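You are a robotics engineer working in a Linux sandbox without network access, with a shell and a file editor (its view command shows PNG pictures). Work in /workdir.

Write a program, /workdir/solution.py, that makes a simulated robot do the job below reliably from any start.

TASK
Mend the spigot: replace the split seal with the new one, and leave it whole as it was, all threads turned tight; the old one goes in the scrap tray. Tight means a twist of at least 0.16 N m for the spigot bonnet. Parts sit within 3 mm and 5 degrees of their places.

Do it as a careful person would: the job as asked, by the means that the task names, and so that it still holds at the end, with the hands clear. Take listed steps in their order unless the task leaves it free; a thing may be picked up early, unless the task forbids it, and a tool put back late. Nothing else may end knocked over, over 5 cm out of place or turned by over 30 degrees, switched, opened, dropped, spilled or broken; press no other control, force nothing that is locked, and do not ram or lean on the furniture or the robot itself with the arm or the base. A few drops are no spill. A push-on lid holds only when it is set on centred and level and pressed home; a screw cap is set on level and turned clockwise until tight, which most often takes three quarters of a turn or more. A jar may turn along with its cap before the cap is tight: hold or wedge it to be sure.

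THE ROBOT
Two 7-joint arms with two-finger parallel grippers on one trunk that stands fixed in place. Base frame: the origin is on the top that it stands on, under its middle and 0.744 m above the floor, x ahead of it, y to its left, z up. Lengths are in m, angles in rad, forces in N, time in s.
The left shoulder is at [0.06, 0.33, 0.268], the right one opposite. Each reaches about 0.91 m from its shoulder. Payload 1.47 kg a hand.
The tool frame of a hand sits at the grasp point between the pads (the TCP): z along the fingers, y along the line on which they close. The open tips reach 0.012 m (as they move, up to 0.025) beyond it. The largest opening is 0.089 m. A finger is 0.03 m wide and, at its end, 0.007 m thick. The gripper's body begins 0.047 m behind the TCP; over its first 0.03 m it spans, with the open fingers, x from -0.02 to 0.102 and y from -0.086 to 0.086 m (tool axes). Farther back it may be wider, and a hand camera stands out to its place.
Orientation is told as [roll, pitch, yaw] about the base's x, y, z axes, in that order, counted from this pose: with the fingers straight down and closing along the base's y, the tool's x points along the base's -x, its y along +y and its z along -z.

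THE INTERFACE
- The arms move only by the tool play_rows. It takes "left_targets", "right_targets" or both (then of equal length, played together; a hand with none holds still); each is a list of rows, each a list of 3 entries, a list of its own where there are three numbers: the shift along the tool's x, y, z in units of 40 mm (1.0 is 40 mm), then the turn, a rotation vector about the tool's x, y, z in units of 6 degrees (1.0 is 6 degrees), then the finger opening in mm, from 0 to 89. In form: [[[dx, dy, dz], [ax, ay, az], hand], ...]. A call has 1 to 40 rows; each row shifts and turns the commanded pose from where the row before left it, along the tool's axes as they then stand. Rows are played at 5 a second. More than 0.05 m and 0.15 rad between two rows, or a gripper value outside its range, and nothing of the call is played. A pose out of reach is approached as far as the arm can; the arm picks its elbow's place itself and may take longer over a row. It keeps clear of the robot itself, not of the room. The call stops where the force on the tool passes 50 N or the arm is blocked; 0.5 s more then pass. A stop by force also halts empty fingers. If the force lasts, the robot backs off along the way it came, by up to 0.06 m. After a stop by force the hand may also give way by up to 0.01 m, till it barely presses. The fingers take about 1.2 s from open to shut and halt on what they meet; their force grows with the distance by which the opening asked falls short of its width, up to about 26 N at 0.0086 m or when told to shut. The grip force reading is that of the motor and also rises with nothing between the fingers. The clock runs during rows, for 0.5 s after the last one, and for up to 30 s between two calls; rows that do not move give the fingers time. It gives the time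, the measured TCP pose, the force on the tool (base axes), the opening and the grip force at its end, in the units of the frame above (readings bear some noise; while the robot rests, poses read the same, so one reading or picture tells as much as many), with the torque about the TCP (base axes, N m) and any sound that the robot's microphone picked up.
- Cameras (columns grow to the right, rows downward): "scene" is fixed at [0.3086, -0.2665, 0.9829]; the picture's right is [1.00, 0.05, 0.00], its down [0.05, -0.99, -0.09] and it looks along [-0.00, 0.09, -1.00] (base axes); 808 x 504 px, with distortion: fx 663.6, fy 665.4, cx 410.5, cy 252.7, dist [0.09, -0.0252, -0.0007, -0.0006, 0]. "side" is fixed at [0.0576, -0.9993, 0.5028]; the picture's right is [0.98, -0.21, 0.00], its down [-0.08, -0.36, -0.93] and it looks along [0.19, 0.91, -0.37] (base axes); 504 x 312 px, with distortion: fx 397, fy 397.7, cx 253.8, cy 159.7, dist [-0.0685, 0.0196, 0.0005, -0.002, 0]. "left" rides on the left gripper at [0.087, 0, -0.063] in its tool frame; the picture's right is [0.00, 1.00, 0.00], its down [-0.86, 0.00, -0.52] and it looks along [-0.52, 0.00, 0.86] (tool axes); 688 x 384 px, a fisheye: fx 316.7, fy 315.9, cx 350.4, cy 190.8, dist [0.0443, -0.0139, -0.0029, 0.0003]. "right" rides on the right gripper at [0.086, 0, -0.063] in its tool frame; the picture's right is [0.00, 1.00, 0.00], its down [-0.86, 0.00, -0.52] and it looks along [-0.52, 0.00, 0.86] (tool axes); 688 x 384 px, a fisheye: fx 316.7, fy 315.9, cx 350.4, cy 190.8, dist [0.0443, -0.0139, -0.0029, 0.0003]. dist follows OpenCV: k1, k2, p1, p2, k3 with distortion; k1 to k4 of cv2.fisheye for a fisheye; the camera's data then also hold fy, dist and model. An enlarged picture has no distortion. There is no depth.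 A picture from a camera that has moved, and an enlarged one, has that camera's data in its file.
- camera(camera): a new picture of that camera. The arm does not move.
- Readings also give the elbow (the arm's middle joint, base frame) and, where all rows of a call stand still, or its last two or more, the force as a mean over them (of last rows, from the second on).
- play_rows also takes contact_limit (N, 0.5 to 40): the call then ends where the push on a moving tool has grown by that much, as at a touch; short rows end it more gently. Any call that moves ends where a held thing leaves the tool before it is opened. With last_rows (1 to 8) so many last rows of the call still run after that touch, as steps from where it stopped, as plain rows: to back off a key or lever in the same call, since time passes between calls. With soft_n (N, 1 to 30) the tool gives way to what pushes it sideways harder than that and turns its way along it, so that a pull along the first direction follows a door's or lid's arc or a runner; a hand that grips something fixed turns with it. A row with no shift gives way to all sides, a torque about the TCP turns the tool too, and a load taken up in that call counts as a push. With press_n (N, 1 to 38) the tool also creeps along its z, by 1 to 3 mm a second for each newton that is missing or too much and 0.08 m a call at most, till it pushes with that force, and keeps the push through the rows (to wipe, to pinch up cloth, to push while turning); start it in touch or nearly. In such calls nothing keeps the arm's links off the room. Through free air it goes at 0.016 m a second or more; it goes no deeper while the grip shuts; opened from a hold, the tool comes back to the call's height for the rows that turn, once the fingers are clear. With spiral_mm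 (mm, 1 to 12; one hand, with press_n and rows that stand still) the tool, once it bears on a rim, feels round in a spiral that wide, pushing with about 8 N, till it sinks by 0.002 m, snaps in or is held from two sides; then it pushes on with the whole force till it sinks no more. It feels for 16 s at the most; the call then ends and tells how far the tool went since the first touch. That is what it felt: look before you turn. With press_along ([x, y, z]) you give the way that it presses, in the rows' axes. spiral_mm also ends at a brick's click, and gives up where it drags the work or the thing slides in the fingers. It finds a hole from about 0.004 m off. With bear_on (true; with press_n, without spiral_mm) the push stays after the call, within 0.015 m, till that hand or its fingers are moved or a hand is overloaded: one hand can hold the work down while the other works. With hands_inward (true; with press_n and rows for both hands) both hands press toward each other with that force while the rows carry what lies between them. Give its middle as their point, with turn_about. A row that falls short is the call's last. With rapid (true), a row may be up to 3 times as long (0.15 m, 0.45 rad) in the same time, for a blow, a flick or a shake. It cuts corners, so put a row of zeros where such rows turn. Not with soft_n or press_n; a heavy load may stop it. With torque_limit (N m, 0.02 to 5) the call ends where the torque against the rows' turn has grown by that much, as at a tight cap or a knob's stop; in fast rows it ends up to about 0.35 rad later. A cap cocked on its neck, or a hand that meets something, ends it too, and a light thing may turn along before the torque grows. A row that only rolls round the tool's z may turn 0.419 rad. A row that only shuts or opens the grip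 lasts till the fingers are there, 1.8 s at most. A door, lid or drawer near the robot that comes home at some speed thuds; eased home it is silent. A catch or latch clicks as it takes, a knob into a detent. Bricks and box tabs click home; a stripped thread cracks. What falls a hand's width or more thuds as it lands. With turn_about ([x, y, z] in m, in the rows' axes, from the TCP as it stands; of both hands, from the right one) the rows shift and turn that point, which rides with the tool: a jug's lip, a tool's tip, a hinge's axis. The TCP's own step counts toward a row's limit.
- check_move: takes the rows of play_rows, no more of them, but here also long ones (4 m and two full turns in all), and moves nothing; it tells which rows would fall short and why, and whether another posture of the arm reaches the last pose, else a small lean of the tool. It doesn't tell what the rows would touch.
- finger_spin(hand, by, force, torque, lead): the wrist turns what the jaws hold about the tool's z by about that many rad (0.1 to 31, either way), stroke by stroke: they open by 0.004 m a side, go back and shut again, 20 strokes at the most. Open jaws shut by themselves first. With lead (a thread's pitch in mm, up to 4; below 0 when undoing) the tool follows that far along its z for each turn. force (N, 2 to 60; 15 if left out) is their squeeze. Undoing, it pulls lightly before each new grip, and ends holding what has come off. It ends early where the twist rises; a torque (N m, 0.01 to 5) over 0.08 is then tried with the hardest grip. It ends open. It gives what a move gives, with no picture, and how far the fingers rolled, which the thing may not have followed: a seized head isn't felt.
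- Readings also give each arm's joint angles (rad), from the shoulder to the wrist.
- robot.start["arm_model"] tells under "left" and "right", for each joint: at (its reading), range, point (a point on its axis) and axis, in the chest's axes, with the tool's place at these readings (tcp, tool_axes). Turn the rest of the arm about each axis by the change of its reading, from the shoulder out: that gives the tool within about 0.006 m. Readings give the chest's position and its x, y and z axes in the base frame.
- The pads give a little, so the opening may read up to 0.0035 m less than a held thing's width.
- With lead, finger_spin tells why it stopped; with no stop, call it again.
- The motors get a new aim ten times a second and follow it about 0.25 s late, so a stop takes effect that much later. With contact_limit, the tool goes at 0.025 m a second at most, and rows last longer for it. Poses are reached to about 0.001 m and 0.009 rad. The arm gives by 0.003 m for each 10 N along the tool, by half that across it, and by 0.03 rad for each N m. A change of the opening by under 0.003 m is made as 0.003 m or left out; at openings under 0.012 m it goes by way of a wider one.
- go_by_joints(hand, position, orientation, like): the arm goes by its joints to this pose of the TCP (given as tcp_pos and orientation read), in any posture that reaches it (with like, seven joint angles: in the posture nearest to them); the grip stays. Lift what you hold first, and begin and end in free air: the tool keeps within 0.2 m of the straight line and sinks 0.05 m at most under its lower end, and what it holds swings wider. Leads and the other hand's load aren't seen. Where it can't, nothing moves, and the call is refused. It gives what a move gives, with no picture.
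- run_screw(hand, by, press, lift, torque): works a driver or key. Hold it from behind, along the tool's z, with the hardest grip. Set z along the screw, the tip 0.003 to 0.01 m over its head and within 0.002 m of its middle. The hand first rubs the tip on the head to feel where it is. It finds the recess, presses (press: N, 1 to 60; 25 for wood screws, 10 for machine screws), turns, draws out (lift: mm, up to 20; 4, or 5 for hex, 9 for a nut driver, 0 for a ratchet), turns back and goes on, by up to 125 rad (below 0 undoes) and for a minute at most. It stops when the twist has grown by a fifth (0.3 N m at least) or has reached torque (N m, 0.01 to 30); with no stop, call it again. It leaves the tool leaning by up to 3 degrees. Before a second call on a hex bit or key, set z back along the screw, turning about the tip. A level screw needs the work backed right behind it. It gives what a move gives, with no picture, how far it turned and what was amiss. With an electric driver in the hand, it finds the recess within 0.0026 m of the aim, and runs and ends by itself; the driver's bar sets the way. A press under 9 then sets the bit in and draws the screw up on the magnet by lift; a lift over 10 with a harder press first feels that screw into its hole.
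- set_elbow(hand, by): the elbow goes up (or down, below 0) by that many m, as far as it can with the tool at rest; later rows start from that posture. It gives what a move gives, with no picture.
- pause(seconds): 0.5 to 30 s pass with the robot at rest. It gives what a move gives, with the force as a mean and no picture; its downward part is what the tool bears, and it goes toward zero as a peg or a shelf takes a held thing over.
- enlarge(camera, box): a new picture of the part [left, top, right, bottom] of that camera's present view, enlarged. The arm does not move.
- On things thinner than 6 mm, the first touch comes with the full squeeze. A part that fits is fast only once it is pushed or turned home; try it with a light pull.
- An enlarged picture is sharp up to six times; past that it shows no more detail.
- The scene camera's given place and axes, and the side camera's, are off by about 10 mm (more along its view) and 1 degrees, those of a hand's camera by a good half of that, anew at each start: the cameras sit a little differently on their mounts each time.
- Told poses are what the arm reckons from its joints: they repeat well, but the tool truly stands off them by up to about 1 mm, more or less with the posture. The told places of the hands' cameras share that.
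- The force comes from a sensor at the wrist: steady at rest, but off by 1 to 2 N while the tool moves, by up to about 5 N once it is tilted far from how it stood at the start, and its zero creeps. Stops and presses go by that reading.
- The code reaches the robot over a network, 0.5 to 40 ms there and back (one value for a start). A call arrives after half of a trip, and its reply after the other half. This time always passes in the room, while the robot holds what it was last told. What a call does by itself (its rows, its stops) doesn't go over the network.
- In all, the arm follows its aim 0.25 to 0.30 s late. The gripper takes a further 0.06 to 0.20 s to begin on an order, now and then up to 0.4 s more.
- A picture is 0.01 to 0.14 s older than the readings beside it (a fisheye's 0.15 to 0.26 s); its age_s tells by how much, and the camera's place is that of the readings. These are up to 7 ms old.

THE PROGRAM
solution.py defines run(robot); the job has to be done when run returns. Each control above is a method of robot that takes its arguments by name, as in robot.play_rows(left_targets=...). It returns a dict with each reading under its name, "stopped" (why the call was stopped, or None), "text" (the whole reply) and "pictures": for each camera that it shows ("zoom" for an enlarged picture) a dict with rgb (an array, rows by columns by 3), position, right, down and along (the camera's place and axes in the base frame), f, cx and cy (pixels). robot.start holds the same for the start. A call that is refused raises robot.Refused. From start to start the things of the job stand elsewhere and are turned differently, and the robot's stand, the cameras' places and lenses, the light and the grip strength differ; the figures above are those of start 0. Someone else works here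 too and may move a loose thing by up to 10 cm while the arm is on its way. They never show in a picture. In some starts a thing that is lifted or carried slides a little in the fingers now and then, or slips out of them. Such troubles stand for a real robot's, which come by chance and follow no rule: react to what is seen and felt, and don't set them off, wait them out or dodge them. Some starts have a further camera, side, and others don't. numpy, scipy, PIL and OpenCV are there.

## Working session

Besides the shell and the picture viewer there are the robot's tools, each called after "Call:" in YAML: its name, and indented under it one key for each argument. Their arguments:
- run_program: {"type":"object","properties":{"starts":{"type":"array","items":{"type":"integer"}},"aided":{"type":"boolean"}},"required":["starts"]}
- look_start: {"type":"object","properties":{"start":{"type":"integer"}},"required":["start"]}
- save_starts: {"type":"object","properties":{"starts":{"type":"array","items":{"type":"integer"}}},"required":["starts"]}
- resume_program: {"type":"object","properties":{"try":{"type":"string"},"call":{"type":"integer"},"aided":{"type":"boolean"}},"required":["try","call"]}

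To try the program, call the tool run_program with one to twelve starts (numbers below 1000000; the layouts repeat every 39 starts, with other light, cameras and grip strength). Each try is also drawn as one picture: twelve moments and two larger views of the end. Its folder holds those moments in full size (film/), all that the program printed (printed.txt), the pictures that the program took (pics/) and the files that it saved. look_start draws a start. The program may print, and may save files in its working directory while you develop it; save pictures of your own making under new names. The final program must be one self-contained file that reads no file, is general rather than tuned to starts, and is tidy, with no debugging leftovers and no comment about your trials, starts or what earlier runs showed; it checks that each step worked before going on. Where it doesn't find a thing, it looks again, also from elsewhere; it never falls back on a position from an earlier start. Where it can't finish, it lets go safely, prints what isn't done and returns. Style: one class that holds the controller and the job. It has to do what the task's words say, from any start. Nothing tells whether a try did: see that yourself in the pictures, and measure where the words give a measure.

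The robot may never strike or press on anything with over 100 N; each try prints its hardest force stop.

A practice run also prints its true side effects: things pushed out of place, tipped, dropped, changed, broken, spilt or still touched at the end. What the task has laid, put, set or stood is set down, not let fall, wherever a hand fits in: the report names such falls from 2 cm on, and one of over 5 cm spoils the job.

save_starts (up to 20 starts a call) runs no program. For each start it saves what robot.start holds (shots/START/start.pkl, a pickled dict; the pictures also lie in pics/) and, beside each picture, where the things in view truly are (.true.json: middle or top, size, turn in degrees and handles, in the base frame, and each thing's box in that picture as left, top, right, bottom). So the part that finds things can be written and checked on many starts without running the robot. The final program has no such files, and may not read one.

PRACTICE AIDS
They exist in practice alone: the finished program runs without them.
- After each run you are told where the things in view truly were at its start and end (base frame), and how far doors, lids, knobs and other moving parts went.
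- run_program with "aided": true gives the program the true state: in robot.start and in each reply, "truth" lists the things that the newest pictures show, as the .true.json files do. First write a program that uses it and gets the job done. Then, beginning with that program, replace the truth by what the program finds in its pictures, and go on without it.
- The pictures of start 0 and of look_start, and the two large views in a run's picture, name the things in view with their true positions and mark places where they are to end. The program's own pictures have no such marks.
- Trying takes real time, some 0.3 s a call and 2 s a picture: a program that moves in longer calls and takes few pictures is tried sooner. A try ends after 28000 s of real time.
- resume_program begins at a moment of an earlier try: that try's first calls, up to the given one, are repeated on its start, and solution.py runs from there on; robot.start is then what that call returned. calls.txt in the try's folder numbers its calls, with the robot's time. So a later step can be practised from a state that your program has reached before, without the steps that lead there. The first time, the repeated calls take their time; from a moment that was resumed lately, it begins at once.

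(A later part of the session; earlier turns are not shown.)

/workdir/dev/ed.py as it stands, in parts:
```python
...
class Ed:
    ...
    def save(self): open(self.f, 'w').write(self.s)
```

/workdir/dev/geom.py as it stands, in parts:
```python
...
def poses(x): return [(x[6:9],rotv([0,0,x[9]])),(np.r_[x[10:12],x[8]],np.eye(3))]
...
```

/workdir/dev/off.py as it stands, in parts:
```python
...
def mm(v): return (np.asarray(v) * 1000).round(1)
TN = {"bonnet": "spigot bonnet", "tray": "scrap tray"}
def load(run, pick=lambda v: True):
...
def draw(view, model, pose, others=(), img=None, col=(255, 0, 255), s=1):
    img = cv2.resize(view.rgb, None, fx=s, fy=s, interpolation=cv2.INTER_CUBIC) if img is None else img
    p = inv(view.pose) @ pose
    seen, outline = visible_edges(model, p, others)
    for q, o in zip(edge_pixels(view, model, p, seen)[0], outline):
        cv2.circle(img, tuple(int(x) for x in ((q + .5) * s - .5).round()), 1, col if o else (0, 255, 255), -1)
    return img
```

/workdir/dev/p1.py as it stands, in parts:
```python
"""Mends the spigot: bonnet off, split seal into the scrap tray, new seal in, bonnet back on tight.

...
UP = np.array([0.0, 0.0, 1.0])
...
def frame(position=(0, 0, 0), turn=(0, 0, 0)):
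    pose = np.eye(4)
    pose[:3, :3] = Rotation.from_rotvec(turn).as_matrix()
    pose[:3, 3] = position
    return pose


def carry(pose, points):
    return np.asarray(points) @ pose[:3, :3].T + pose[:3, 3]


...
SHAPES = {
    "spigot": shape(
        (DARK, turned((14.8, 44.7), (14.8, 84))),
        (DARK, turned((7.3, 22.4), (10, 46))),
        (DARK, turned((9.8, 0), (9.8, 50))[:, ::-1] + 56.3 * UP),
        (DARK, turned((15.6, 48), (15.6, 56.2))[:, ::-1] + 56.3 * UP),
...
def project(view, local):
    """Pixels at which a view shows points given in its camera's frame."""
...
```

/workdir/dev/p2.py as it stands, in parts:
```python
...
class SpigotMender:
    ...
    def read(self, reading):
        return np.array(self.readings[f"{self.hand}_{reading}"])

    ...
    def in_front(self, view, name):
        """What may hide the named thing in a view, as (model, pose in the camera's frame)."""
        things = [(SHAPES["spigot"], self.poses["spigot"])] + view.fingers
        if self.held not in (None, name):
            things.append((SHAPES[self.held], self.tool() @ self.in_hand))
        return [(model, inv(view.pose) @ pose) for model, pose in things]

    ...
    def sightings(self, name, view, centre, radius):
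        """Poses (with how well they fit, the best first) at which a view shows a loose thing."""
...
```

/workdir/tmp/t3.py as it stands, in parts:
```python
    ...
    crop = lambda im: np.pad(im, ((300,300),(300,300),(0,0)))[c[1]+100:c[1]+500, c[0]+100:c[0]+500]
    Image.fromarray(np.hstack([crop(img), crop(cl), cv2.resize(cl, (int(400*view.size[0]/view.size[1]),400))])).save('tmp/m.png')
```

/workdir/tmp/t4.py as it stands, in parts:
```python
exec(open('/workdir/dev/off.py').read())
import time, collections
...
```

```bash
cd /workdir && cat > tmp/t5.py <<'EOF'
exec(open('/workdir/dev/off.py').read())
ims=[]
for spec in sys.argv[1:]:
    run, n, name = spec.split(':'); n=int(n); name={'n':'new seal','s':'split seal','b':'bonnet','t':'tray'}[name]
    for m, view, v in load('runs/'+run.replace('_','_start'), lambda v: v['n']==n):
        t = v['truth'].get(TN.get(name,name))
        _, centre, radius = [a for a in v['asks'] if a[0]==name][0]
        if 'KEEP' not in os.environ: m.poses.pop(name,None)
        f = m.sightings(name, view, centre, radius); print(spec, [(round(a,2), mm(p[:3,3])) for a,p in f[:2]], t and (t['centre'], t['tilt']))
        pose = f[0][1] if f else frame(t['centre'])
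        mid = carry(pose, 0.02*UP) if 'TRUE' not in os.environ else np.array(t['centre'])
        size = (0.2 if name=='tray' else 0.09)*view.focal[0]/norm(mid-view.pose[:3,3]); s = 400/size
        c = (project(view, carry(inv(view.pose), mid))*s).astype(int)
        img = draw(view, SHAPES[name], pose, m.in_front(view,name), s=s)
        img = np.pad(img, ((500,500),(500,500),(0,0)))[c[1]+300:c[1]+700, c[0]+300:c[0]+700].copy()
        cv2.putText(img, f"{spec} {f[0][0] if f else 0:.2f}", (4,14), 0, 0.5, (255,0,0)); ims.append(img)
while len(ims)%4 and len(ims)>4: ims.append(0*ims[0])
Image.fromarray(np.vstack([np.hstack(ims[i:i+4]) for i in range(0,len(ims),4)])).save('tmp/m.png')
EOF
python tmp/t5.py 019_0:108:n 020_3:25:n 020_33:120:n 019_0:105:s 020_33:77:s 020_17:88:t 020_33:71:t 020_8:180:t
```

```text
019_0:108:n [(0.55, array([ 324.8, -323.2,   -3.8])), (0.38, array([ 303.3, -256.9,    5.7]))] ([0.325, -0.323, 0.018], 0)
020_3:25:n [(0.62, array([ 179.8, -457.9,   -7.6])), (0.48, array([ 239.4, -363. ,    1.9]))] ([0.18, -0.458, 0.015], 0)
020_33:120:n [(0.59, array([ 545.5, -572.4,   -6.8])), (0.24, array([ 530.2, -580.1,    2.7]))] ([0.545, -0.573, 0.015], 0)
019_0:105:s [(0.6, array([ 201.9, -321.7,    0.2])), (0.31, array([ -48.1, -103.8,    5.7]))] ([0.202, -0.322, 0.022], 0)
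020_33:77:s [(0.68, array([ 270.7, -135.6,   -6.8])), (0.66, array([ 262.9, -121.7,    2.7]))] ([0.482, -0.434, 0.073], 0)
020_17:88:t [(0.41, array([ 464.2, 1004.1,   -3.8])), (0.38, array([462.5, 990.5,  -3.8]))] ([0.448, 0.992, 0.008], 0)
020_33:71:t [(0.56, array([ 377.7, -286. ,   -6.8])), (0.37, array([ 368.9, -292.8,   -6.8]))] ([0.376, -0.281, 0.004], 0)
020_8:180:t [(0.62, array([116.3, -67. ,  -2.5])), (0.6, array([116. , -67.2,  -2.5]))] ([0.117, -0.069, 0.009], 0)
```

View /workdir/tmp/m.png

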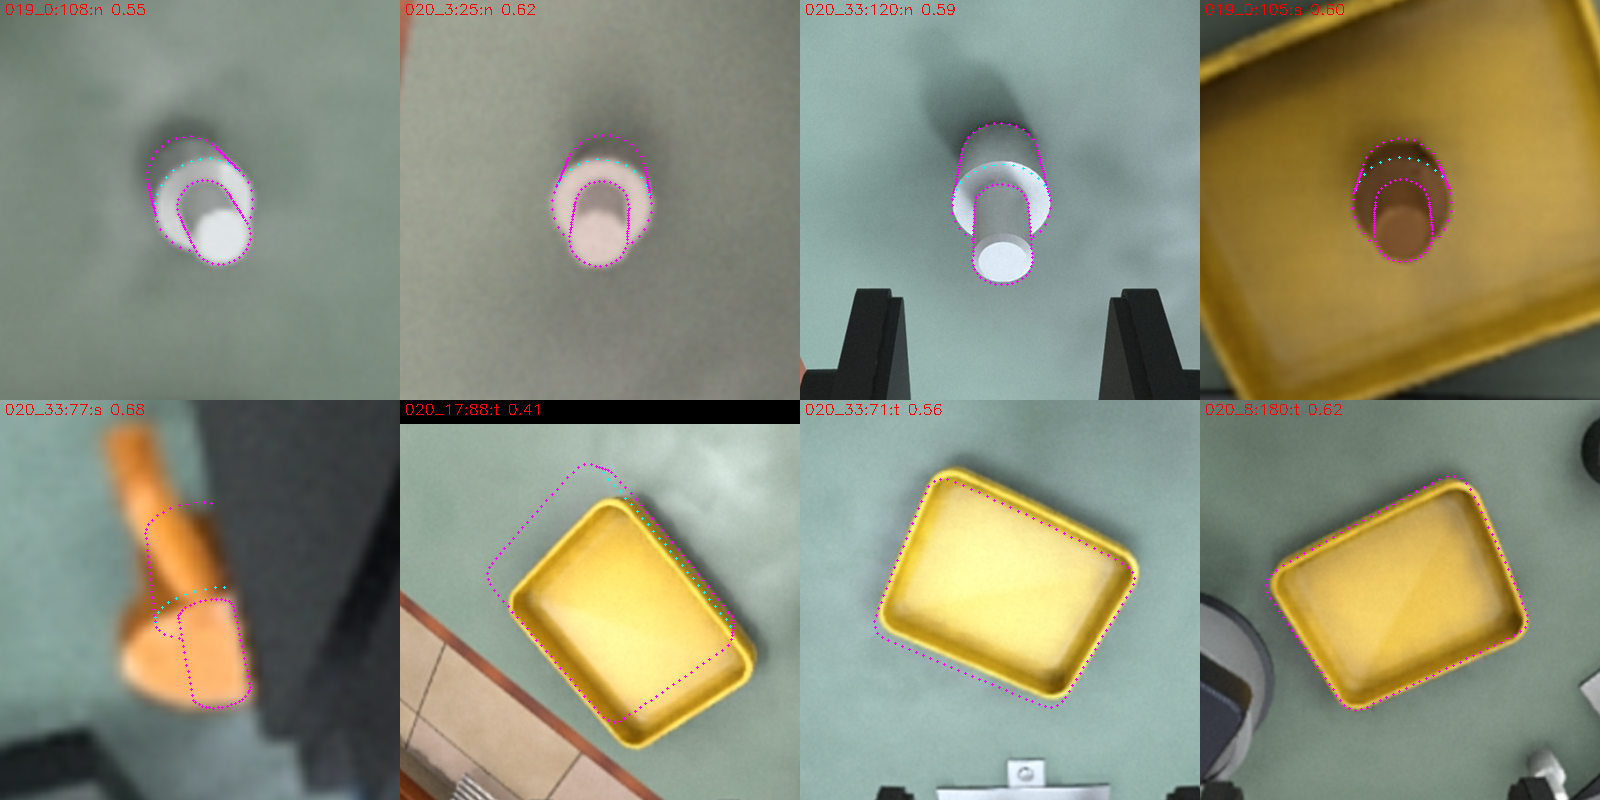

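```bash
cd /workdir && cat dev/mk.sh && cat dev/p1.py
```

```text
#!/bin/sh
cd /workdir; if [ "$1" = final ]; then cat dev/p1.py dev/p2.py > solution.py; else cat dev/p1.py dev/p2.py dev/dbg.py $1 > solution.py; fi; python -c "import ast;ast.parse(open('solution.py').read())" && python -m pyflakes solution.py 2>/dev/null; wc -l solution.py
"""Mends the spigot: bonnet off, split seal into the scrap tray, new seal in, bonnet back on tight.

Things are found by colour and outline, then measured by fitting solid models to the edges in the
hand camera's pictures. Poses are 4 x 4 matrices in the base frame; shapes are drawn up in mm.
"""
import re
from itertools import product
from types import SimpleNamespace

import cv2
import numpy as np
from numpy.linalg import inv, norm
from scipy.ndimage import distance_transform_edt, gaussian_filter, map_coordinates, maximum_filter
from scipy.spatial import ConvexHull
from scipy.spatial.transform import Rotation

UP = np.array([0.0, 0.0, 1.0])
TURN = 2 * np.pi
GREEN, PALE, DARK, RED, YELLOW, TAN = range(6)
DOWNWARD = np.diag([1.0, -1.0, -1.0, 1.0])

# Heights above the table (m): the spigot's rim, the bonnet's foot as it meets the thread, the hand on its way.
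RIM, THREAD_START, TRAVEL = 0.084, 0.079, 0.175
PITCH = 0.002
TIGHT = 0.28  # N m, well over the 0.16 that the task asks for
PRESS = 37  # N, enough for the stiffest push fit
GIVE = 0.00015  # m for each N across the tool

# A part's size and gripped width, its foot's height when home, and how far from its foot the finger tips stay (m).
SEAL = SimpleNamespace(height=0.043, radius=0.011, width=0.012, home=0.058, tips=0.0285, tips_lying=0.024)
BONNET = SimpleNamespace(height=0.062, radius=0.020, width=0.040, home=0.073, tips=0.003, tips_lying=0.002)
PARTS = {"new seal": SEAL, "split seal": SEAL, "bonnet": BONNET}


# ---------------------------------------------------------------- geometry

def frame(position=(0, 0, 0), turn=(0, 0, 0)):
    pose = np.eye(4)
    pose[:3, :3] = Rotation.from_rotvec(turn).as_matrix()
    pose[:3, 3] = position
    return pose


def carry(pose, points):
    return np.asarray(points) @ pose[:3, :3].T + pose[:3, 3]


def moved(pose, shift=(0, 0, 0), turn=(0, 0, 0)):
    """The pose shifted, and turned about its own origin, along the outer frame's axes."""
    return frame(pose[:3, 3] + shift, turn) @ frame(-pose[:3, 3]) @ pose


def unit(vectors):
    return vectors / np.maximum(norm(vectors, axis=-1, keepdims=True), 1e-12)


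def wrap(angle):
    return (angle + np.pi) % TURN - np.pi


def bearing(vector):
    return np.arctan2(vector[..., 1], vector[..., 0])


def circle(count):
    angles = np.arange(count) * TURN / count
    return np.c_[np.cos(angles), np.sin(angles), np.zeros(count)]


def grid(step, *spans):
    """Offsets in steps, out to the given span along each axis."""
    axes = [np.arange(-round(span / step), round(span / step) + 1) * step for span in spans]
    return np.stack(np.meshgrid(*axes, indexing="ij"), -1).reshape(-1, len(spans))


# ---------------------------------------------------------------- shapes

def block(xs, ys, zs):
    return np.array(list(product(xs, ys, zs)), float)


def turned(*profile):
    """Corners of a round solid about z, from its (radius, height) pairs."""
    return np.vstack([radius * circle(32) + height * UP for radius, height in profile])


def shape(*solids, mark=(0, 0, 0), mark_size=20, spacing=2.0):
    """Joins convex solids, each (colour, corners), into points along their edges.

    The mark is the middle of a patch of the first solid's colour, by which the thing is spotted.
    """
    rows, planes = [], []
    for index, (colour, corners) in enumerate(solids):
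        hull = ConvexHull(corners)
        normals = hull.equations[:, :3]
        planes.append(np.unique(hull.equations.round(5), axis=0) / [1, 1, 1, 1000])
        for face, k in product(range(len(normals)), range(3)):
            other = hull.neighbors[face, k]
            if other > face and normals[face] @ normals[other] < 0.9995:
                a, b = corners[hull.simplices[face, [k - 1, k - 2]]]
                count = max(1, round(norm(b - a) / spacing))
                rows += [[*(a + (b - a) * (i + 0.5) / count) / 1000, *unit(b - a),
                          *normals[face], *normals[other], index, colour] for i in range(count)]
    rows = np.array(rows)
    return SimpleNamespace(
        points=rows[:, :3], tangents=rows[:, 3:6], faces=rows[:, 6:12].reshape(-1, 2, 3),
        owners=rows[:, 12].astype(int), colours=rows[:, 13].astype(int), planes=planes,
        colour=solids[0][0], mark=np.array(mark) / 1000, mark_size=mark_size / 1000, spacing=spacing / 1000)


def seal_shape(colour):
    return shape((colour, turned((9.5, 0), (11, 22.5))),
                 (colour, turned((6, 22.5), (6, 42), (5, 43))), mark=(0, 0, 20), spacing=1.5)


def tip_reach(gap):
    """How far the finger tips stand beyond the TCP: they swing on 55 mm links."""
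    return np.sqrt(0.055 ** 2 - (gap / 2 - 0.009) ** 2) - 0.030


def finger_shape(gap):
    half, tip = 500 * gap, 1000 * tip_reach(gap)
    layers = [((-15, 14.5), (0.1, 2), -1.3), ((-15, 15.5), (2, 7), -0.8), ((-8, 8), (7, 14), -11.3)]
    return shape(*[(DARK, block(xs, side * (half + np.array(ys)), (tip - 60, tip + end)))
                   for side in (-1, 1) for xs, ys, end in layers], spacing=1.5)


SHAPES = {
    "spigot": shape(
        (DARK, turned((14.8, 44.7), (14.8, 84))),
        (DARK, turned((7.3, 22.4), (10, 46))),
        (DARK, turned((9.8, 0), (9.8, 50))[:, ::-1] + 56.3 * UP),
        (DARK, turned((15.6, 48), (15.6, 56.2))[:, ::-1] + 56.3 * UP),
        (PALE, block((-29.6, 84.6), (-44.4, 44.4), (3.5, 4.1))),
        (PALE, block((18.3, 41.6), (-66.4, 66.4), (2.5, 3))),
        (PALE, block((56.2, 59.6), (-27.6, 27.6), (4.1, 83.8))), spacing=3.0),
    "bonnet": shape(
        (RED, np.vstack([block((-5, 5), (-8, 8), [32.3]), block((-5.5, -0.3), (-11, 11), [61.7])])),
        (DARK, turned((20, 0), (20, 21.6))),
        (DARK, turned((10.9, 21.6), (10.9, 32.3))), mark=(-1.5, 0, 50), mark_size=16),
    "new seal": seal_shape(PALE),
    "split seal": seal_shape(TAN),
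    "tray": shape((YELLOW, np.vstack([turned((5, 0), (8.7, 21))[::2] + corner
                                      for corner in block((-36, 36), (-46, 46), [0])])),
                  mark=(0, 0, 11), mark_size=90, spacing=4.0),
}


# ---------------------------------------------------------------- vision

def ramp(values, low, high):
    return np.clip((values - low) / (high - low), 0, 1)


def colour_classes(rgb):
    """How well each pixel fits each colour class, judged against the green of the table."""
    log = np.log(cv2.GaussianBlur(rgb.astype(np.float32), (0, 0), 0.8) + 6)
    patches = cv2.resize(log, None, fx=1 / 8, fy=1 / 8, interpolation=cv2.INTER_AREA).reshape(-1, 3)
    plain = patches[(np.ptp(patches, axis=1) < 0.35) & (patches[:, 1] > np.log(60))]
    plain = plain if len(plain) > 20 else patches
    greenness = plain @ [-0.5, 1, -0.5]
    table = np.median(plain[greenness >= np.percentile(greenness, 97) - 0.04], axis=0)
    r, g, b = (log - table).transpose(2, 0, 1)
    tint, warmth = g - (r + b) / 2, r - b
    red = ramp(r - g, 0.35, 0.6) * ramp(g - b, 0.4, 0.2)
    return np.stack([
        ramp(abs(tint), 0.07, 0.04) * ramp(abs(warmth), 0.25, 0.15) * ramp(g, -0.9, -0.6),
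        ramp(g - 4 * tint, -0.2, 1.1) * ramp(abs(warmth - 0.07), 0.35, 0.2),
        ramp(g, -0.25, -0.7) * ramp(warmth, 0.6, 0.35),
        red,
        ramp(g - b, 0.45, 0.7) * ramp(tint, 0.05, 0.15),
        ramp(warmth, 0.45, 0.7) * ramp(tint, -0.25, -0.15) * ramp(tint / np.maximum(warmth, 0.4), 0.17, 0.09),
    ], -1)


def project(view, local):
    """Pixels at which a view shows points given in its camera's frame."""
    x, y, z = np.moveaxis(local, -1, 0)
    radius = np.hypot(x, y) + 1e-12
    if view.model == "fisheye":
        angle = np.arctan2(radius, z)
        spread = angle * np.polyval([*view.dist[::-1], 1], np.minimum(angle, 1.5) ** 2)
    else:
        spread = radius / np.maximum(z, 1e-4)
        if view.model:
            spread = spread * np.polyval([*view.dist[1::-1], 1], np.minimum(spread, 1.0) ** 2)
    return np.stack([x, y], -1) * (spread / radius)[..., None] * view.focal + view.centre


def in_picture(view, pixels, border=0):
    return ((pixels >= border) & (pixels <= view.size - 1 - border)).all(-1)


def colour_at(view, pixels, colours):
    """Class values at these pixels; zero outside the picture."""
    column, row = np.moveaxis(np.clip(pixels.round(), 0, view.size - 1).astype(int), -1, 0)
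    return view.classes[row, column, colours] * in_picture(view, pixels)


def covered(points, eye, planes):
    """Which points the convex solid with these planes hides from the eye."""
    start = points @ planes[:, :3].T + planes[:, 3]
    rate = start - (planes[:, :3] @ eye + planes[:, 3]) + 1e-12
    enter = np.where(rate > 0, start / rate, 0).max(1, initial=0)
    leave = np.where(rate < 0, start / rate, 1).min(1, initial=1)
    return (leave - enter) * norm(points - eye, axis=1) > 0.0004


def visible_edges(model, pose, others=()):
    """Edge points that the camera sees of a model posed in its frame, and which are on an outline."""
    eye = inv(pose)[:3, 3]
    front = np.einsum("ni,nki->nk", eye - model.points, model.faces) > 0
    outline = front[:, 0] != front[:, 1]
    seen = np.flatnonzero(outline | front.all(1) & (model.faces.prod(1).sum(1) < 0.6))
    for index, planes in enumerate(model.planes):
        seen = seen[(model.owners[seen] == index) | ~covered(model.points[seen], eye, planes)]
    for other, its_pose in others:
        to_other = inv(its_pose)
        for planes in other.planes:
            seen = seen[~covered(carry(to_other @ pose, model.points[seen]), to_other[:3, 3], planes)]
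    return seen, outline[seen]


def edge_pixels(view, model, pose, seen):
    """Pixels of edge points, and the outward normals of the edges there."""
    points = model.points[seen]
    outward = np.cross(model.tangents[seen], unit(points - inv(pose)[:3, 3]))
    outward *= np.sign((outward * model.faces[seen].sum(1)).sum(1, keepdims=True))
    here, ahead, outside = (project(view, carry(pose, points + 1e-4 * step))
                            for step in (0, model.tangents[seen], outward))
    normals = unit(ahead - here)[:, ::-1] * [1, -1]
    return here, normals * np.where((normals * (outside - here)).sum(1, keepdims=True) < 0, -1, 1)


def outline_scores(view, model, pose, shifts, band, others=()):
    """For each shift of the pose, how well the model's colours end at its outline (up to 1)."""
    seen, outline = visible_edges(model, pose, others)
    seen = seen[outline]
    seen = seen[::1 + len(seen) // 150]
    if len(seen) < 8:
        return np.zeros(len(shifts))
    pixels, normals = edge_pixels(view, model, pose, seen)
    points, colours = carry(pose, model.points[seen]), model.colours[seen]
    slopes = (project(view, points + 1e-4 * np.eye(3)[:, None]) - pixels) / 1e-4
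    pixels = pixels + np.tensordot(shifts, slopes, 1)
    step = normals * max(1.5, band * view.focal[0] / norm(points.mean(0)))
    contrast = colour_at(view, pixels - step, colours) - colour_at(view, pixels + step, colours)
    contrast *= 0.6 * in_picture(view, pixels + step) + 0.4 * colour_at(view, pixels + 2 * step, GREEN)
    weights = np.bincount(colours)[colours] ** -0.8
    return contrast @ weights / weights.sum()


def nearest_edges(view, pixels, normals, reach):
    """Offset along each normal to the strongest edge within reach pixels, and its strength."""
    steps = np.arange(-round(2 * reach) - 2, round(2 * reach) + 3) / 2
    lines = (pixels[:, None] + steps[:, None] * normals[:, None]).astype(np.float32)
    profiles = cv2.remap(view.image, lines, None, cv2.INTER_LINEAR, borderMode=cv2.BORDER_REPLICATE)
    slopes = norm(profiles[:, 2:] - profiles[:, :-2], axis=2)
    before, middle, after, steps = slopes[:, :-2], slopes[:, 1:-1], slopes[:, 2:], steps[2:-2]
    peaks = middle * (middle >= before) * (middle >= after)
    offsets = steps + 0.25 * (before - after) / np.minimum(before - 2 * middle + after, -1e-6)
    best = np.arange(len(pixels)), (peaks * np.exp(-(steps / reach) ** 2)).argmax(1)
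    return offsets[best] * (peaks[best] > 0), peaks[best]


def fit_edges(views, arrange, spread, reaches):
    """Finds the numbers x, each about zero give or take its spread, that lay models on their edges.

    arrange(x, view) lists (model, pose in the camera's frame, weight); a model of weight zero only
    hides others. Returns x and the share of the outlines that then lies on edges.
    """
    spread = np.array(spread, float)
    x, share = np.zeros(len(spread)), 0.0
    for reach in reaches:
        slopes, misses, weights, outlines = [], [], [], []
        for view in views:
            placed = arrange(x, view)
            nudged = [arrange(x + step, view) for step in 1e-5 * np.eye(len(x))]
            for index, (model, pose, weight) in enumerate(placed):
                if not weight:
                    continue
                seen, outline = visible_edges(model, pose, [p[:2] for p in placed if p[0] is not model])
                pixels, normals = edge_pixels(view, model, pose, seen)
                keep = in_picture(view, pixels, 3)
                if not keep.any():
                    continue
                points, pixels, normals = model.points[seen[keep]], pixels[keep], normals[keep]
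                scale = max(2.0, reach * view.focal[0] / norm(carry(pose, points.mean(0))))
                offsets, strengths = nearest_edges(view, pixels, normals, scale)
                moves = [project(view, carry(other[index][1], points)) - pixels for other in nudged]
                slopes.append((np.array(moves) * normals).sum(2).T / 1e-5 / scale)
                misses.append(offsets / scale)
                weights.append(weight * ramp(strengths, 3, 20))
                outlines.append(np.where(strengths > 4, 1, -1) * outline[keep])
        if not slopes:
            return x, 0.0
        slopes, misses, weights, outlines = map(np.concatenate, (slopes, misses, weights, outlines))
        trust = weights
        for _ in range(8):
            step = np.linalg.solve(slopes.T * trust @ slopes + np.diag(spread ** -2),
                                   slopes.T * trust @ misses - x / spread ** 2)
            left = misses - slopes @ step
            trust = weights / (1 + (left / 0.4) ** 2) ** 2
        x = x + step
        share = np.sum((outlines > 0) & (abs(left) < 0.5)) / max(45, np.count_nonzero(outlines))
    return x, share


def spot(view, model, rests, centre, radius, count=5):
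    """Likely poses of a thing that rests, in one of the given ways, on the level through centre.

    Returns (score, pose) pairs, the best first.
    """
    to_camera, eye = inv(view.pose), view.pose[:3, 3]
    cell = max(0.003, model.mark_size / 12)
    points = centre + grid(cell, radius, radius, 0) + carry(rests[0], model.mark)[2] * UP
    side = round(len(points) ** 0.5)
    patch = colour_at(view, project(view, carry(to_camera, points)), model.colour).reshape(side, side)
    blur = 0.3 * model.mark_size / cell
    blobs = gaussian_filter(patch, blur) - gaussian_filter(patch, 2 * blur)
    blobs = (blobs * (blobs == maximum_filter(blobs, round(4 * blur)))).ravel()
    span = 0.008 + 0.2 * model.mark_size
    shifts = grid(span / 7, span, span, 0)
    found = []
    for index in [i for i in np.argsort(-blobs)[:count] if blobs[i] > 0.04]:
        ray = points[index] - eye
        for rest in rests:
            mark = carry(rest, model.mark)
            pose = moved(rest, eye + ray * (centre[2] + mark[2] - eye[2]) / ray[2] - mark)
            scores = outline_scores(view, model, to_camera @ pose, shifts @ view.pose[:3, :3], span / 7)
            found.append((scores.max(), moved(pose, shifts[scores.argmax()])))
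    return sorted(found, key=lambda pair: -pair[0])


def make_view(picture, mount):
    """A picture with its camera's data; mount is how the camera truly sits against its told pose."""
    told = frame(picture["position"])
    told[:3, :3] = Rotation.from_matrix(np.c_[picture["right"], picture["down"], picture["along"]]).as_matrix()
    return SimpleNamespace(
        image=cv2.GaussianBlur(picture["rgb"].astype(np.float32), (0, 0), 0.8),
        classes=colour_classes(picture["rgb"]), size=np.array(picture["rgb"].shape[1::-1]),
        focal=np.array([picture["f"], picture.get("fy", picture["f"])]),
        centre=np.array([picture["cx"], picture["cy"]]),
        model=picture.get("model"), dist=picture.get("dist"), told=told, pose=told @ mount)
```

```bash
cd /workdir && sed -n 1,420p dev/p2.py
```

```text
# ---------------------------------------------------------------- controller and job

class SpigotMender:
    """Drives one arm at a time. A step that goes wrong raises RuntimeError and is tried afresh.

    A stance is a tool pose as (x, y, z, swivel, lean about x, lean about y); the swivel is the
    hand's turn about the vertical, counted from the middle of the wrist's range.
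    """

    def __init__(self, robot):
        self.robot = robot
        self.readings = dict(robot.start)
        self.shoulders = {hand: np.add(arm["point"][1], robot.start["chest position"])
                          for hand, arm in robot.start["arm_model"].items() if hand in ("left", "right")}
        self.mounts, self.lenses = {}, {}
        self.hand, self.flipped, self.aim, self.opening = None, False, None, None
        self.table = 0.0
        self.poses = {}
        self.held, self.in_hand = None, None
        self.cells, self.bare, self.room = None, None, None
        self.lever_heading = None
        self.overviews = self.first_views()

    # ------------------------------------------------------------ talking to the robot

    def call(self, control, **arguments):
        try:
            reply = getattr(self.robot, control)(**arguments)
        except self.robot.Refused as refusal:
            raise RuntimeError(f"{control} was refused: {refusal}") from None
        self.readings.update(reply)
        return reply

    def read(self, reading):
        return np.array(self.readings[f"{self.hand}_{reading}"])

    def tool(self):
        turn = Rotation.from_euler("xyz", self.read("orientation")).as_rotvec()
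        return frame(self.read("tcp_pos"), turn) @ np.diag([-1, 1, -1, 1])

    def rows(self, poses):
        steps = inv([self.aim, *poses[:-1]]) @ poses
        turns = Rotation.from_matrix(steps[:, :3, :3]).as_rotvec(degrees=True)
        return {f"{self.hand}_targets": [[(step[:3, 3] / 0.04).tolist(), (turn / 6).tolist(), 1000 * self.opening]
                                         for step, turn in zip(steps, turns)]}

    def play(self, poses, **limit):
        """Moves through the poses and comes to rest. Returns whether the given limit ended it."""
        for first in range(0, len(poses), 38):
            part = list(poses[first:first + 38])
            reply = self.call("play_rows", **self.rows(part + 2 * part[-1:]), **limit)
            stopped = reply["stopped"] or ("out of reach" if "out of reach" in reply["text"] else "")
            self.aim = moved(self.tool(), -GIVE * self.read("ft_force")) if stopped else part[-1]
            if self.held and ("left the tool" in stopped or self.read("finger_gap") < 0.6 * PARTS[self.held].width):
                name, self.held = self.held, None
                self.poses[name] = frame([*self.aim[:2, 3], self.table])
                raise RuntimeError(f"the {name} slipped out of the fingers")
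            if stopped:
                if limit and "asked" in stopped:
                    return True
                raise RuntimeError(stopped)
        return False

    def correct_aim(self):
        """In free air, draws the reckoned aim toward the measured pose, so that no error builds up."""
        offset = inv(self.aim) @ self.tool()
        shift = offset[:3, 3] - 0.7 * np.clip(offset[:3, 3], -0.0006, 0.0006)
        self.aim = self.aim @ frame(shift, 0.4 * Rotation.from_matrix(offset[:3, :3]).as_rotvec())

    def push(self, height, most):
        """Pushes or pulls straight toward a height, till the tool is there or the force is reached.

        The loaded arm also bends sideways, which would jam a fit, so the aim gives way to side loads.
        """
        zero, way = self.read("ft_force"), np.sign(height - self.tool()[2, 3])
        for _ in range(25):
            force, left = self.read("ft_force") - zero, way * (height - self.tool()[2, 3])
            if left < 0.0005 or abs(force[2]) > most:
                return
            step = min(0.005, left + 0.001, (most + 3 - abs(force[2])) * 2 * GIVE)
            self.line(moved(self.aim, GIVE * force * [1, 1, 0] + way * step * UP), 0.003)

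    def line(self, goal, step=0.02, **options):
        """Moves straight to a nearby pose, by this many metres a row."""
        shift = goal[:3, 3] - self.aim[:3, 3]
        turn = Rotation.from_matrix(goal[:3, :3] @ self.aim[:3, :3].T).as_rotvec()
        count = int(max(norm(shift) / step, norm(turn) / 0.12)) + 1
        return self.play([moved(self.aim, shift * i / count, turn * i / count)
                          for i in range(1, count + 1)], **options)

    def set_fingers(self, opening):
        if opening != self.opening:
            self.opening = opening
            self.play([self.aim])

    def reachable_rows(self, poses):
        """How many of the poses the arm can go through, one after the other, from where it is."""
        short = re.search(r"fall short: rows? (\d+)", self.call("check_move", **self.rows(poses))["text"])
        return int(short.group(1)) - 1 if short else len(poses)

    # ------------------------------------------------------------ choosing poses and ways

    def poses_of(self, stances):
        stances = np.atleast_2d(stances)
        headings = bearing(stances[:, :3] - self.shoulders[self.hand]) + stances[:, 3] + np.pi * self.flipped
        leans = Rotation.from_rotvec(np.c_[stances[:, 4:], np.zeros(len(stances))])
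        poses = np.tile(np.eye(4), (len(stances), 1, 1))
        poses[:, :3, :3] = (leans * Rotation.from_rotvec(np.outer(headings, UP))).as_matrix() * [1, -1, -1]
        poses[:, :3, 3] = stances[:, :3]
        return poses

    def stances_of(self, poses):
        poses = np.reshape(poses, (-1, 4, 4))
        leans = unit(np.cross(-UP, poses[:, :3, 2])) * np.arccos(np.clip(-poses[:, 2, 2:3], -1, 1))
        headings = bearing(Rotation.from_rotvec(-leans).apply(poses[:, :3, 0]))
        swivels = headings - bearing(poses[:, :3, 3] - self.shoulders[self.hand]) - np.pi * self.flipped
        return np.c_[poses[:, :3, 3], wrap(swivels), leans[:, :2]]

    def hand_balls(self):
        """The hand, its camera and what it holds as balls (x, y, z, radius) in the tool frame."""
        gap = PARTS[self.held].width if self.held else self.opening
        half, tip = gap / 2, tip_reach(gap)
        side = [(0.009, half + 0.004, tip - 0.006, 0.007), (-0.009, half + 0.004, tip - 0.006, 0.007),
                (0, half + 0.006, tip - 0.028, 0.017), (0, half + 0.014, -0.028, 0.017),
                (0, 0.045 + half / 2, -0.06, 0.02), (0, 0.02, -0.1, 0.034)]
        balls = side + [(x, -y, z, r) for x, y, z, r in side]
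        balls += [(0.085, 0, -0.067, 0.02), (0.058, 0, -0.095, 0.016),
                  (0, 0, -0.135, 0.04), (0, 0, -0.19, 0.04), (0, 0, -0.25, 0.042)]
        if self.held:
            part = PARTS[self.held]
            balls.append((*carry(self.in_hand, 0.011 * UP), part.radius + 0.003))
        return np.array(balls)

    def posts(self, ignore=()):
        """The robot's stand and the known things as upright cylinders (x, y, radius, height)."""
        posts = [(*shoulder[:2], 0.078, 0.4) for shoulder in self.shoulders.values()]
        posts += [(0, 0, 0.055, 0.16), (-0.03, 0, 0.035, 1.0)]
        for name, pose in self.poses.items():
            if name in ignore or name == self.held:
                continue
            if name == "spigot":
                spots = [(0, 0, 0.015), (0.03, 0, 0.012), (0.06, 0, 0.017), (0.058, 0.02, 0.01), (0.058, -0.02, 0.01)]
                posts += [(*carry(pose, (x, y, 0))[:2], r, RIM) for x, y, r in spots["neck" in ignore:]]
            elif name == "tray":
                wall = circle(24) / abs(circle(24)).max(1, keepdims=True) * [0.041, 0.051, 0]
                posts += [(*p[:2], 0.005, 0.021) for p in carry(pose, wall)]
            else:
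                part = PARTS[name]
                ends = carry(pose, np.outer([0.011, part.height - 0.008], UP))
                posts += [(*p[:2], part.radius, max(p[2] - self.table + 0.008, 2 * part.radius)) for p in ends]
        return np.array(posts)

    def clearance(self, poses, ignore=()):
        """Least distance of the hand from the posts, and from what may stand on unseen table."""
        balls, posts = self.hand_balls(), self.posts(ignore)
        points = np.einsum("nij,mj->nmi", poses[:, :3, :3], balls[:, :3]) + poses[:, None, :3, 3]
        heights = points[..., 2] - self.table
        beside = norm(points[..., None, :2] - posts[:, :2], axis=-1) - posts[:, 2]
        above = heights[..., None] - posts[:, 3]
        gaps = np.where((beside > 0) & (above > 0), np.hypot(beside, above), np.maximum(beside, above)).min(-1)
        gaps = np.minimum(gaps, np.where(balls[:, 2] < -0.02, heights, 1.0))
        slope = (2 * self.look_up(self.room, points) + heights) / 5 ** 0.5  # as steep as a leaning board
        gaps = np.minimum(gaps, np.maximum(slope, heights - 0.27))
        return (gaps - balls[:, 3]).min(1)

    def strain(self, poses, ignore=()):
        """How awkward each pose is: about 1 where the hand would touch or the arm fall short."""
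        poses = np.reshape(poses, (-1, 4, 4))
        along = poses[:, :3, 2]
        wrist = poses[:, :3, 3] - 0.247 * along - self.shoulders[self.hand]
        outward = unit(wrist - along * (wrist * along).sum(1, keepdims=True))
        stretch = norm(wrist + (0.076 if self.flipped else -0.076) * outward, axis=1)
        swivel = abs(self.stances_of(poses)[:, 3])
        cramp = stretch - 0.5 if self.flipped else 0.26 - norm(wrist[:, :2], axis=1)
        excesses = [1 - self.clearance(poses, ignore) / 0.025, (stretch - 0.605) / 0.04, cramp / 0.03,
                    (swivel - (1.9 if self.flipped else 2.4)) / 0.45]
        return (np.maximum(excesses, 0) ** 2).sum(0)

    def ways(self, start, goal):
        """Lists of stances to pass on the way, the plainest first."""
        yield []
        lowest = self.table + TRAVEL
        detours = [0 * UP, *0.05 * circle(8), *0.11 * circle(8), *0.2 * circle(8)]
        for level in (lowest, max(lowest, start[2], goal[2]), lowest + 0.14):
            a, b = (np.r_[stance[:2], max(stance[2], level), stance[3:]] for stance in (start, goal))
            yield [a, b]
            for detour in detours:
                hub = (a[:3] + b[:3]) / 2 + detour
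                yield [a, np.r_[hub, a[3:]], np.r_[hub, b[3:]], b]

    def travel(self, goal, then=()):
        """Goes through free air to the goal, if the poses in then can follow. Returns whether it did."""
        start, end = self.stances_of([self.aim, goal])
        bearable = max(0.4, self.strain([self.aim, goal]).max() + 0.05)
        paths = []
        for way in self.ways(start, end):
            legs = [np.linspace(a, b, int(max(norm(b[:3] - a[:3]) / 0.035, self.angle(a, b) / 0.125)) + 2)[1:]
                    for a, b in zip([start, *way], [*way, end])]
            path = self.poses_of(np.vstack(legs))
            excess = max(0.0, self.strain(path).max() - bearable)
            paths.append((excess + len(path) / 300, path))
            if excess == 0 and len(paths) <= 2:
                break
        for _, path in sorted(paths, key=lambda pair: pair[0])[:3]:
            trial = [*path[::-(1 + len(path) // 36)][::-1], *then]
            if self.reachable_rows(trial) == len(trial):
                self.play(path)
                self.correct_aim()
                return True
        return False

    def angle(self, a, b):
        """Upper bound on how fast the tool turns between two stances, as an angle for the whole leg."""
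        headings = np.unwrap(bearing(np.linspace(a[:3], b[:3], 21) - self.shoulders[self.hand]))
        return abs(20 * np.diff(headings) + b[3] - a[3]).max() + norm(b[4:] - a[4:])

    def approach(self, goals, costs=0.0, lift=0.0, ignore=()):
        """Goes to lift above the easiest of the goal poses that the arm can reach; returns that goal."""
        goals = np.array(goals)
        above = frame(lift * UP) @ goals
        stances = self.stances_of(goals)
        costs = costs + np.maximum(self.strain(goals, ignore), self.strain(above, ignore))
        costs += 0.02 * abs(stances[:, 3] - self.stances_of(self.aim)[0, 3])
        for _ in range(min(10, len(goals))):
            best = costs.argmin()
            if self.clearance(goals[[best]], ignore)[0] > -0.015 and self.travel(above[best], [goals[best]]):
                return goals[best]
            costs += np.exp(-norm((stances - stances[best]) / [0.03, 0.03, 0.03, 0.5, 0.15, 0.15], axis=1))
            costs[best] = np.inf
        raise RuntimeError("the arm finds no free way to the place")

    def rise(self, height=TRAVEL):
        """Lifts the tool straight up to this height above the table, or as far as the arm goes."""
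        lift = self.table + height - self.aim[2, 3]
        if lift > 0.002:
            path = [moved(self.aim, z * UP) for z in np.linspace(0, lift, int(lift / 0.015) + 2)[1:]]
            self.play(path[:self.reachable_rows(path)])
            self.correct_aim()

    # ------------------------------------------------------------ choosing the arm

    def select(self, hand, flipped=False):
        self.hand, self.flipped = hand, flipped
        self.aim, self.opening = self.tool(), float(np.clip(self.read("finger_gap"), 0, 0.089))

    def take_posture(self, radius, azimuth, joints):
        self.rise(0.38)
        place = self.shoulders[self.hand][:2] + radius * np.array([np.cos(azimuth), np.sin(azimuth)])
        pose = self.poses_of([*place, 0.39, 0, 0, 0])[0] @ np.diag([-1, 1, -1, 1])
        self.call("go_by_joints", hand=self.hand, position=pose[:3, 3].tolist(), like=joints,
                  orientation=Rotation.from_matrix(pose[:3, :3]).as_euler("xyz").tolist())
        self.aim = self.tool()

    def choose_arm(self, *names):
        """Readies the arm and wrist posture that work best at these things, and parks the other arm.

        Returns whether that was a change. A flipped wrist reaches close to the arm's own base.
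        """
        points = [self.poses[name][:3, 3] + {"spigot": 0.1, "bonnet": 0.027}.get(name, 0.055) * UP
                  for name in names if name in self.poses]
        before = self.hand, self.flipped, self.opening
        costs = {}
        for self.hand, self.flipped, self.opening in product(self.shoulders, (False, True), [0.04]):
            effort = 0.9 * self.flipped - 1.8 * (before[:2] == (self.hand, self.flipped))
            for point in points:
                poses, leans = self.poses_over(point, 0.0)
                effort += (self.strain(poses, [*PARTS, "neck", "tray"]) + 6 * leans).min()
            costs[self.hand, self.flipped] = effort
        self.hand, self.flipped, self.opening = before
        hand, flipped = min(costs, key=costs.get)
        if (hand, flipped) == before[:2]:
            return False
        other = "left" if hand == "right" else "right"
        self.select(other)
        if min(norm((point - self.shoulders[other])[:2]) for point in points) < 0.4:
            self.take_posture(0.52, 1.41 * np.sign(self.shoulders[other][1]), [1.6, -0.2, -3.0, 1.3, 0, 1.64, 0])
        elif min(norm((point - self.aim[:3, 3])[:2]) for point in points) < 0.65:
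            self.take_posture(0.32, 0.0, [0, -0.5, 0, 2.0, 0, 1.64, 0])
        self.select(hand, flipped)
        if flipped:
            self.take_posture(0.28, 0.0, [0, 0, 0, 1.6, 3.0, -1.54, 0])
        elif abs(self.read("joint angles")[[2, 4]]).max() > 2:
            self.take_posture(0.32, 0.0, [0, -0.5, 0, 2.0, 0, 1.64, 0])
        return True

    # ------------------------------------------------------------ looking

    def look(self, point=None, width=0.0, camera=None):
        """A new view, by default from the working hand; enlarged to a width about a point, if given."""
        camera = camera or self.hand
        if point is None:
            picture = self.call("camera", camera=camera)["pictures"][camera]
        else:
            lens = self.lenses[camera]
            local = carry(inv(self.tool() @ lens.on_tool), point)
            half = np.clip(0.5 * width * lens.focal[0] / norm(local), 70, lens.size[1] / 2)
            middle = np.clip(project(lens, local), half, lens.size - half)
            box = np.r_[middle - half, middle + half].round().astype(int).tolist()
            picture = self.call("enlarge", camera=camera, box=box)["pictures"]["zoom"]
        view = make_view(picture, self.mounts.get(camera, np.eye(4)))
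        view.fingers = []
        if camera == self.hand:
            view.fingers = [(finger_shape(self.read("finger_gap")), self.tool())]
            view.on_tool = inv(self.tool()) @ view.pose
            if point is None:
                self.lenses[camera] = view
                self.chart(view)
        return view

    def chart(self, view):
        """Notes where the view shows bare table, and how far each place is from unknown things."""
        pixels = project(view, carry(inv(view.pose), self.cells))
        self.bare |= (colour_at(view, pixels, GREEN) > 0.6) & (unit(view.pose[:3, 3] - self.cells)[..., 2] > 0.45)
        known = self.bare.copy()
        discs = [(shoulder, 0.115) for shoulder in self.shoulders.values()] + [(0 * UP, 0.08)]
        for name, pose in self.poses.items():
            discs.append((carry(pose, (0.027 * (name == "spigot"), 0, 0)), 0.035 if name in PARTS else 0.085))
        for centre, radius in discs:
            known |= norm(self.cells[..., :2] - centre[:2], axis=-1) < radius
        known = cv2.medianBlur(known.astype(np.uint8), 5)
        self.room = 0.005 * (distance_transform_edt(known) - distance_transform_edt(1 - known))

    def look_up(self, chart, points):
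        indices = (points[..., :2] - self.cells[0, 0, :2]) / 0.005
        return map_coordinates(chart, np.moveaxis(indices, -1, 0), order=1, mode="nearest")

    def poses_over(self, point, distance):
        """Tool poses that point at a place from this distance, and how much each leans."""
        leans = [(0, 0), *0.17 * circle(8)[:, :2], *0.35 * circle(12)[:, :2], *0.52 * circle(12)[:, :2]]
        stances = np.array([[*point, swivel, *lean] for swivel in np.linspace(-2.8, 2.8, 17) for lean in leans])
        return self.poses_of(stances) @ frame(-distance * UP), norm(stances[:, 4:], axis=1)

    def hover(self, point, distance, unlike=()):
        """Brings the hand over a place, if it can with a swivel unlike the given ones. Returns its swivel."""
        poses, leans = self.poses_over(point, distance)
        swivels = self.stances_of(poses)[:, 3]
        costs = 2 * leans + sum(0.5 * np.exp(-abs(wrap(swivels - other))) for other in unlike)
        return self.stances_of(self.approach(poses, costs))[0, 3]

    def in_front(self, view, name):
        """What may hide the named thing in a view, as (model, pose in the camera's frame)."""
        things = [(SHAPES["spigot"], self.poses["spigot"])] + view.fingers
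        if self.held not in (None, name):
            things.append((SHAPES[self.held], self.tool() @ self.in_hand))
        return [(model, inv(view.pose) @ pose) for model, pose in things]

    def measure(self, name, view, pose, spread, axes=np.eye(4)):
        """Refines a pose by shifts and turns along the given axes. Returns it and how well it fits."""
        model, others, to_camera = SHAPES[name], self.in_front(view, name), inv(view.pose)

        def place(x):
            return moved(pose, axes[:3, :3] @ x[:3], axes[:3, :3] @ x[3:])

        x, share = fit_edges([view], lambda x, _: [(model, to_camera @ place(x), 1)] + [(*o, 0) for o in others],
                             np.maximum(spread, 1e-6), model.spacing * np.array([2, 1.4, 1, 0.7, 0.4]))
        colours = outline_scores(view, model, to_camera @ place(x), np.zeros((1, 3)), 0.0012, others)[0]
        return place(x), share * float(ramp(colours, 0, 0.2))

    def spot_spigot(self, view, centre, radius):
        """The spigot's rough pose, by its red lever on a dark body over a pale plate; or None."""
        rests = [frame(BONNET.home * UP, angle * UP) for angle in np.arange(6) * np.pi / 6]
        levers = []
        for _, pose in spot(view, SHAPES["bonnet"], rests, centre, radius, 12):
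            if all(norm(pose[:3, 3] - other[:3, 3]) > 0.02 for other in levers):
                levers.append(pose)
        shifts, to_camera = grid(0.002, 0.004, 0.004, 0), inv(view.pose)
        best, found = 0.19, None
        for lever, angle in product(levers[:5], np.arange(48) * TURN / 48):
            pose = frame(lever[:3, 3] - BONNET.home * UP, angle * UP)
            scores = outline_scores(view, SHAPES["spigot"], to_camera @ pose, shifts @ view.pose[:3, :3], 0.003,
                                    [(SHAPES["bonnet"], to_camera @ lever)])
            if scores.max() > best:
                best, found = scores.max(), moved(pose, shifts[scores.argmax()])
        return found

    def first_views(self):
        """Views in which to seek the spigot: those of the start, then new ones with the arms swung about."""
        for camera in ("scene", "left", "right", "side"):
            if camera in self.robot.start["pictures"]:
                yield make_view(self.robot.start["pictures"][camera], np.eye(4))
        for azimuth, hand in product((0.0, 0.9, -0.7), self.shoulders):
            self.select(hand)
            side = np.sign(self.shoulders[hand][1])
            self.take_posture(0.32, azimuth * side, [-azimuth, -0.5, 0, 2.0, 0, 1.64, 0])
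            for camera in ("scene", hand):
                yield make_view(self.call("camera", camera=camera)["pictures"][camera], np.eye(4))

    def find_spigot(self):
        for view in self.overviews:
            pose = self.spot_spigot(view, np.array([0.2, 0, self.table]), 1.2)
            if pose is not None:
                break
        else:
            raise RuntimeError("no camera shows the spigot")
        self.hand = None
        self.poses = {"spigot": pose, "bonnet": moved(pose, BONNET.home * UP)}
        self.cells = (pose[:3, 3] + grid(0.005, 0.6, 0.6, 0)).reshape(241, 241, 3)
        self.bare = np.zeros(self.cells.shape[:2], bool)
        for name in ("tray", "new seal"):
            found = spot(view, SHAPES[name], self.rests(name), pose[:3, 3], 0.3, 30 if name in PARTS else 3)
            if found and found[0][0] > 0.2:
                self.poses[name] = found[0][1]
        self.chart(view)

    def calibrate_on_fingers(self):
        """A first measure of how the hand camera sits, from where it shows the fingers."""
        self.look()
        view = self.look(self.aim[:3, 3], 0.13)
        (model, tool), shifts = view.fingers[0], grid(0.0015, 0.015, 0.015, 0.021)
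        pose = inv(view.told) @ tool
        pose = moved(pose, shifts[outline_scores(view, model, pose, shifts, 0.001).argmax()])
        x, share = fit_edges([view], lambda x, _: [(model, moved(pose, x), 1)], [0.005] * 3, (0.003, 0.002, 0.001, 0.0006))
        if share > 0.4:
            self.mounts[self.hand] = inv(view.told) @ tool @ inv(moved(pose, x))

    def measure_spigot(self):
        """Fits the spigot, and with it the hand camera's mount, to close views from several sides."""
        self.set_fingers(0.056)
        centre = self.poses["spigot"][:3, 3]
```

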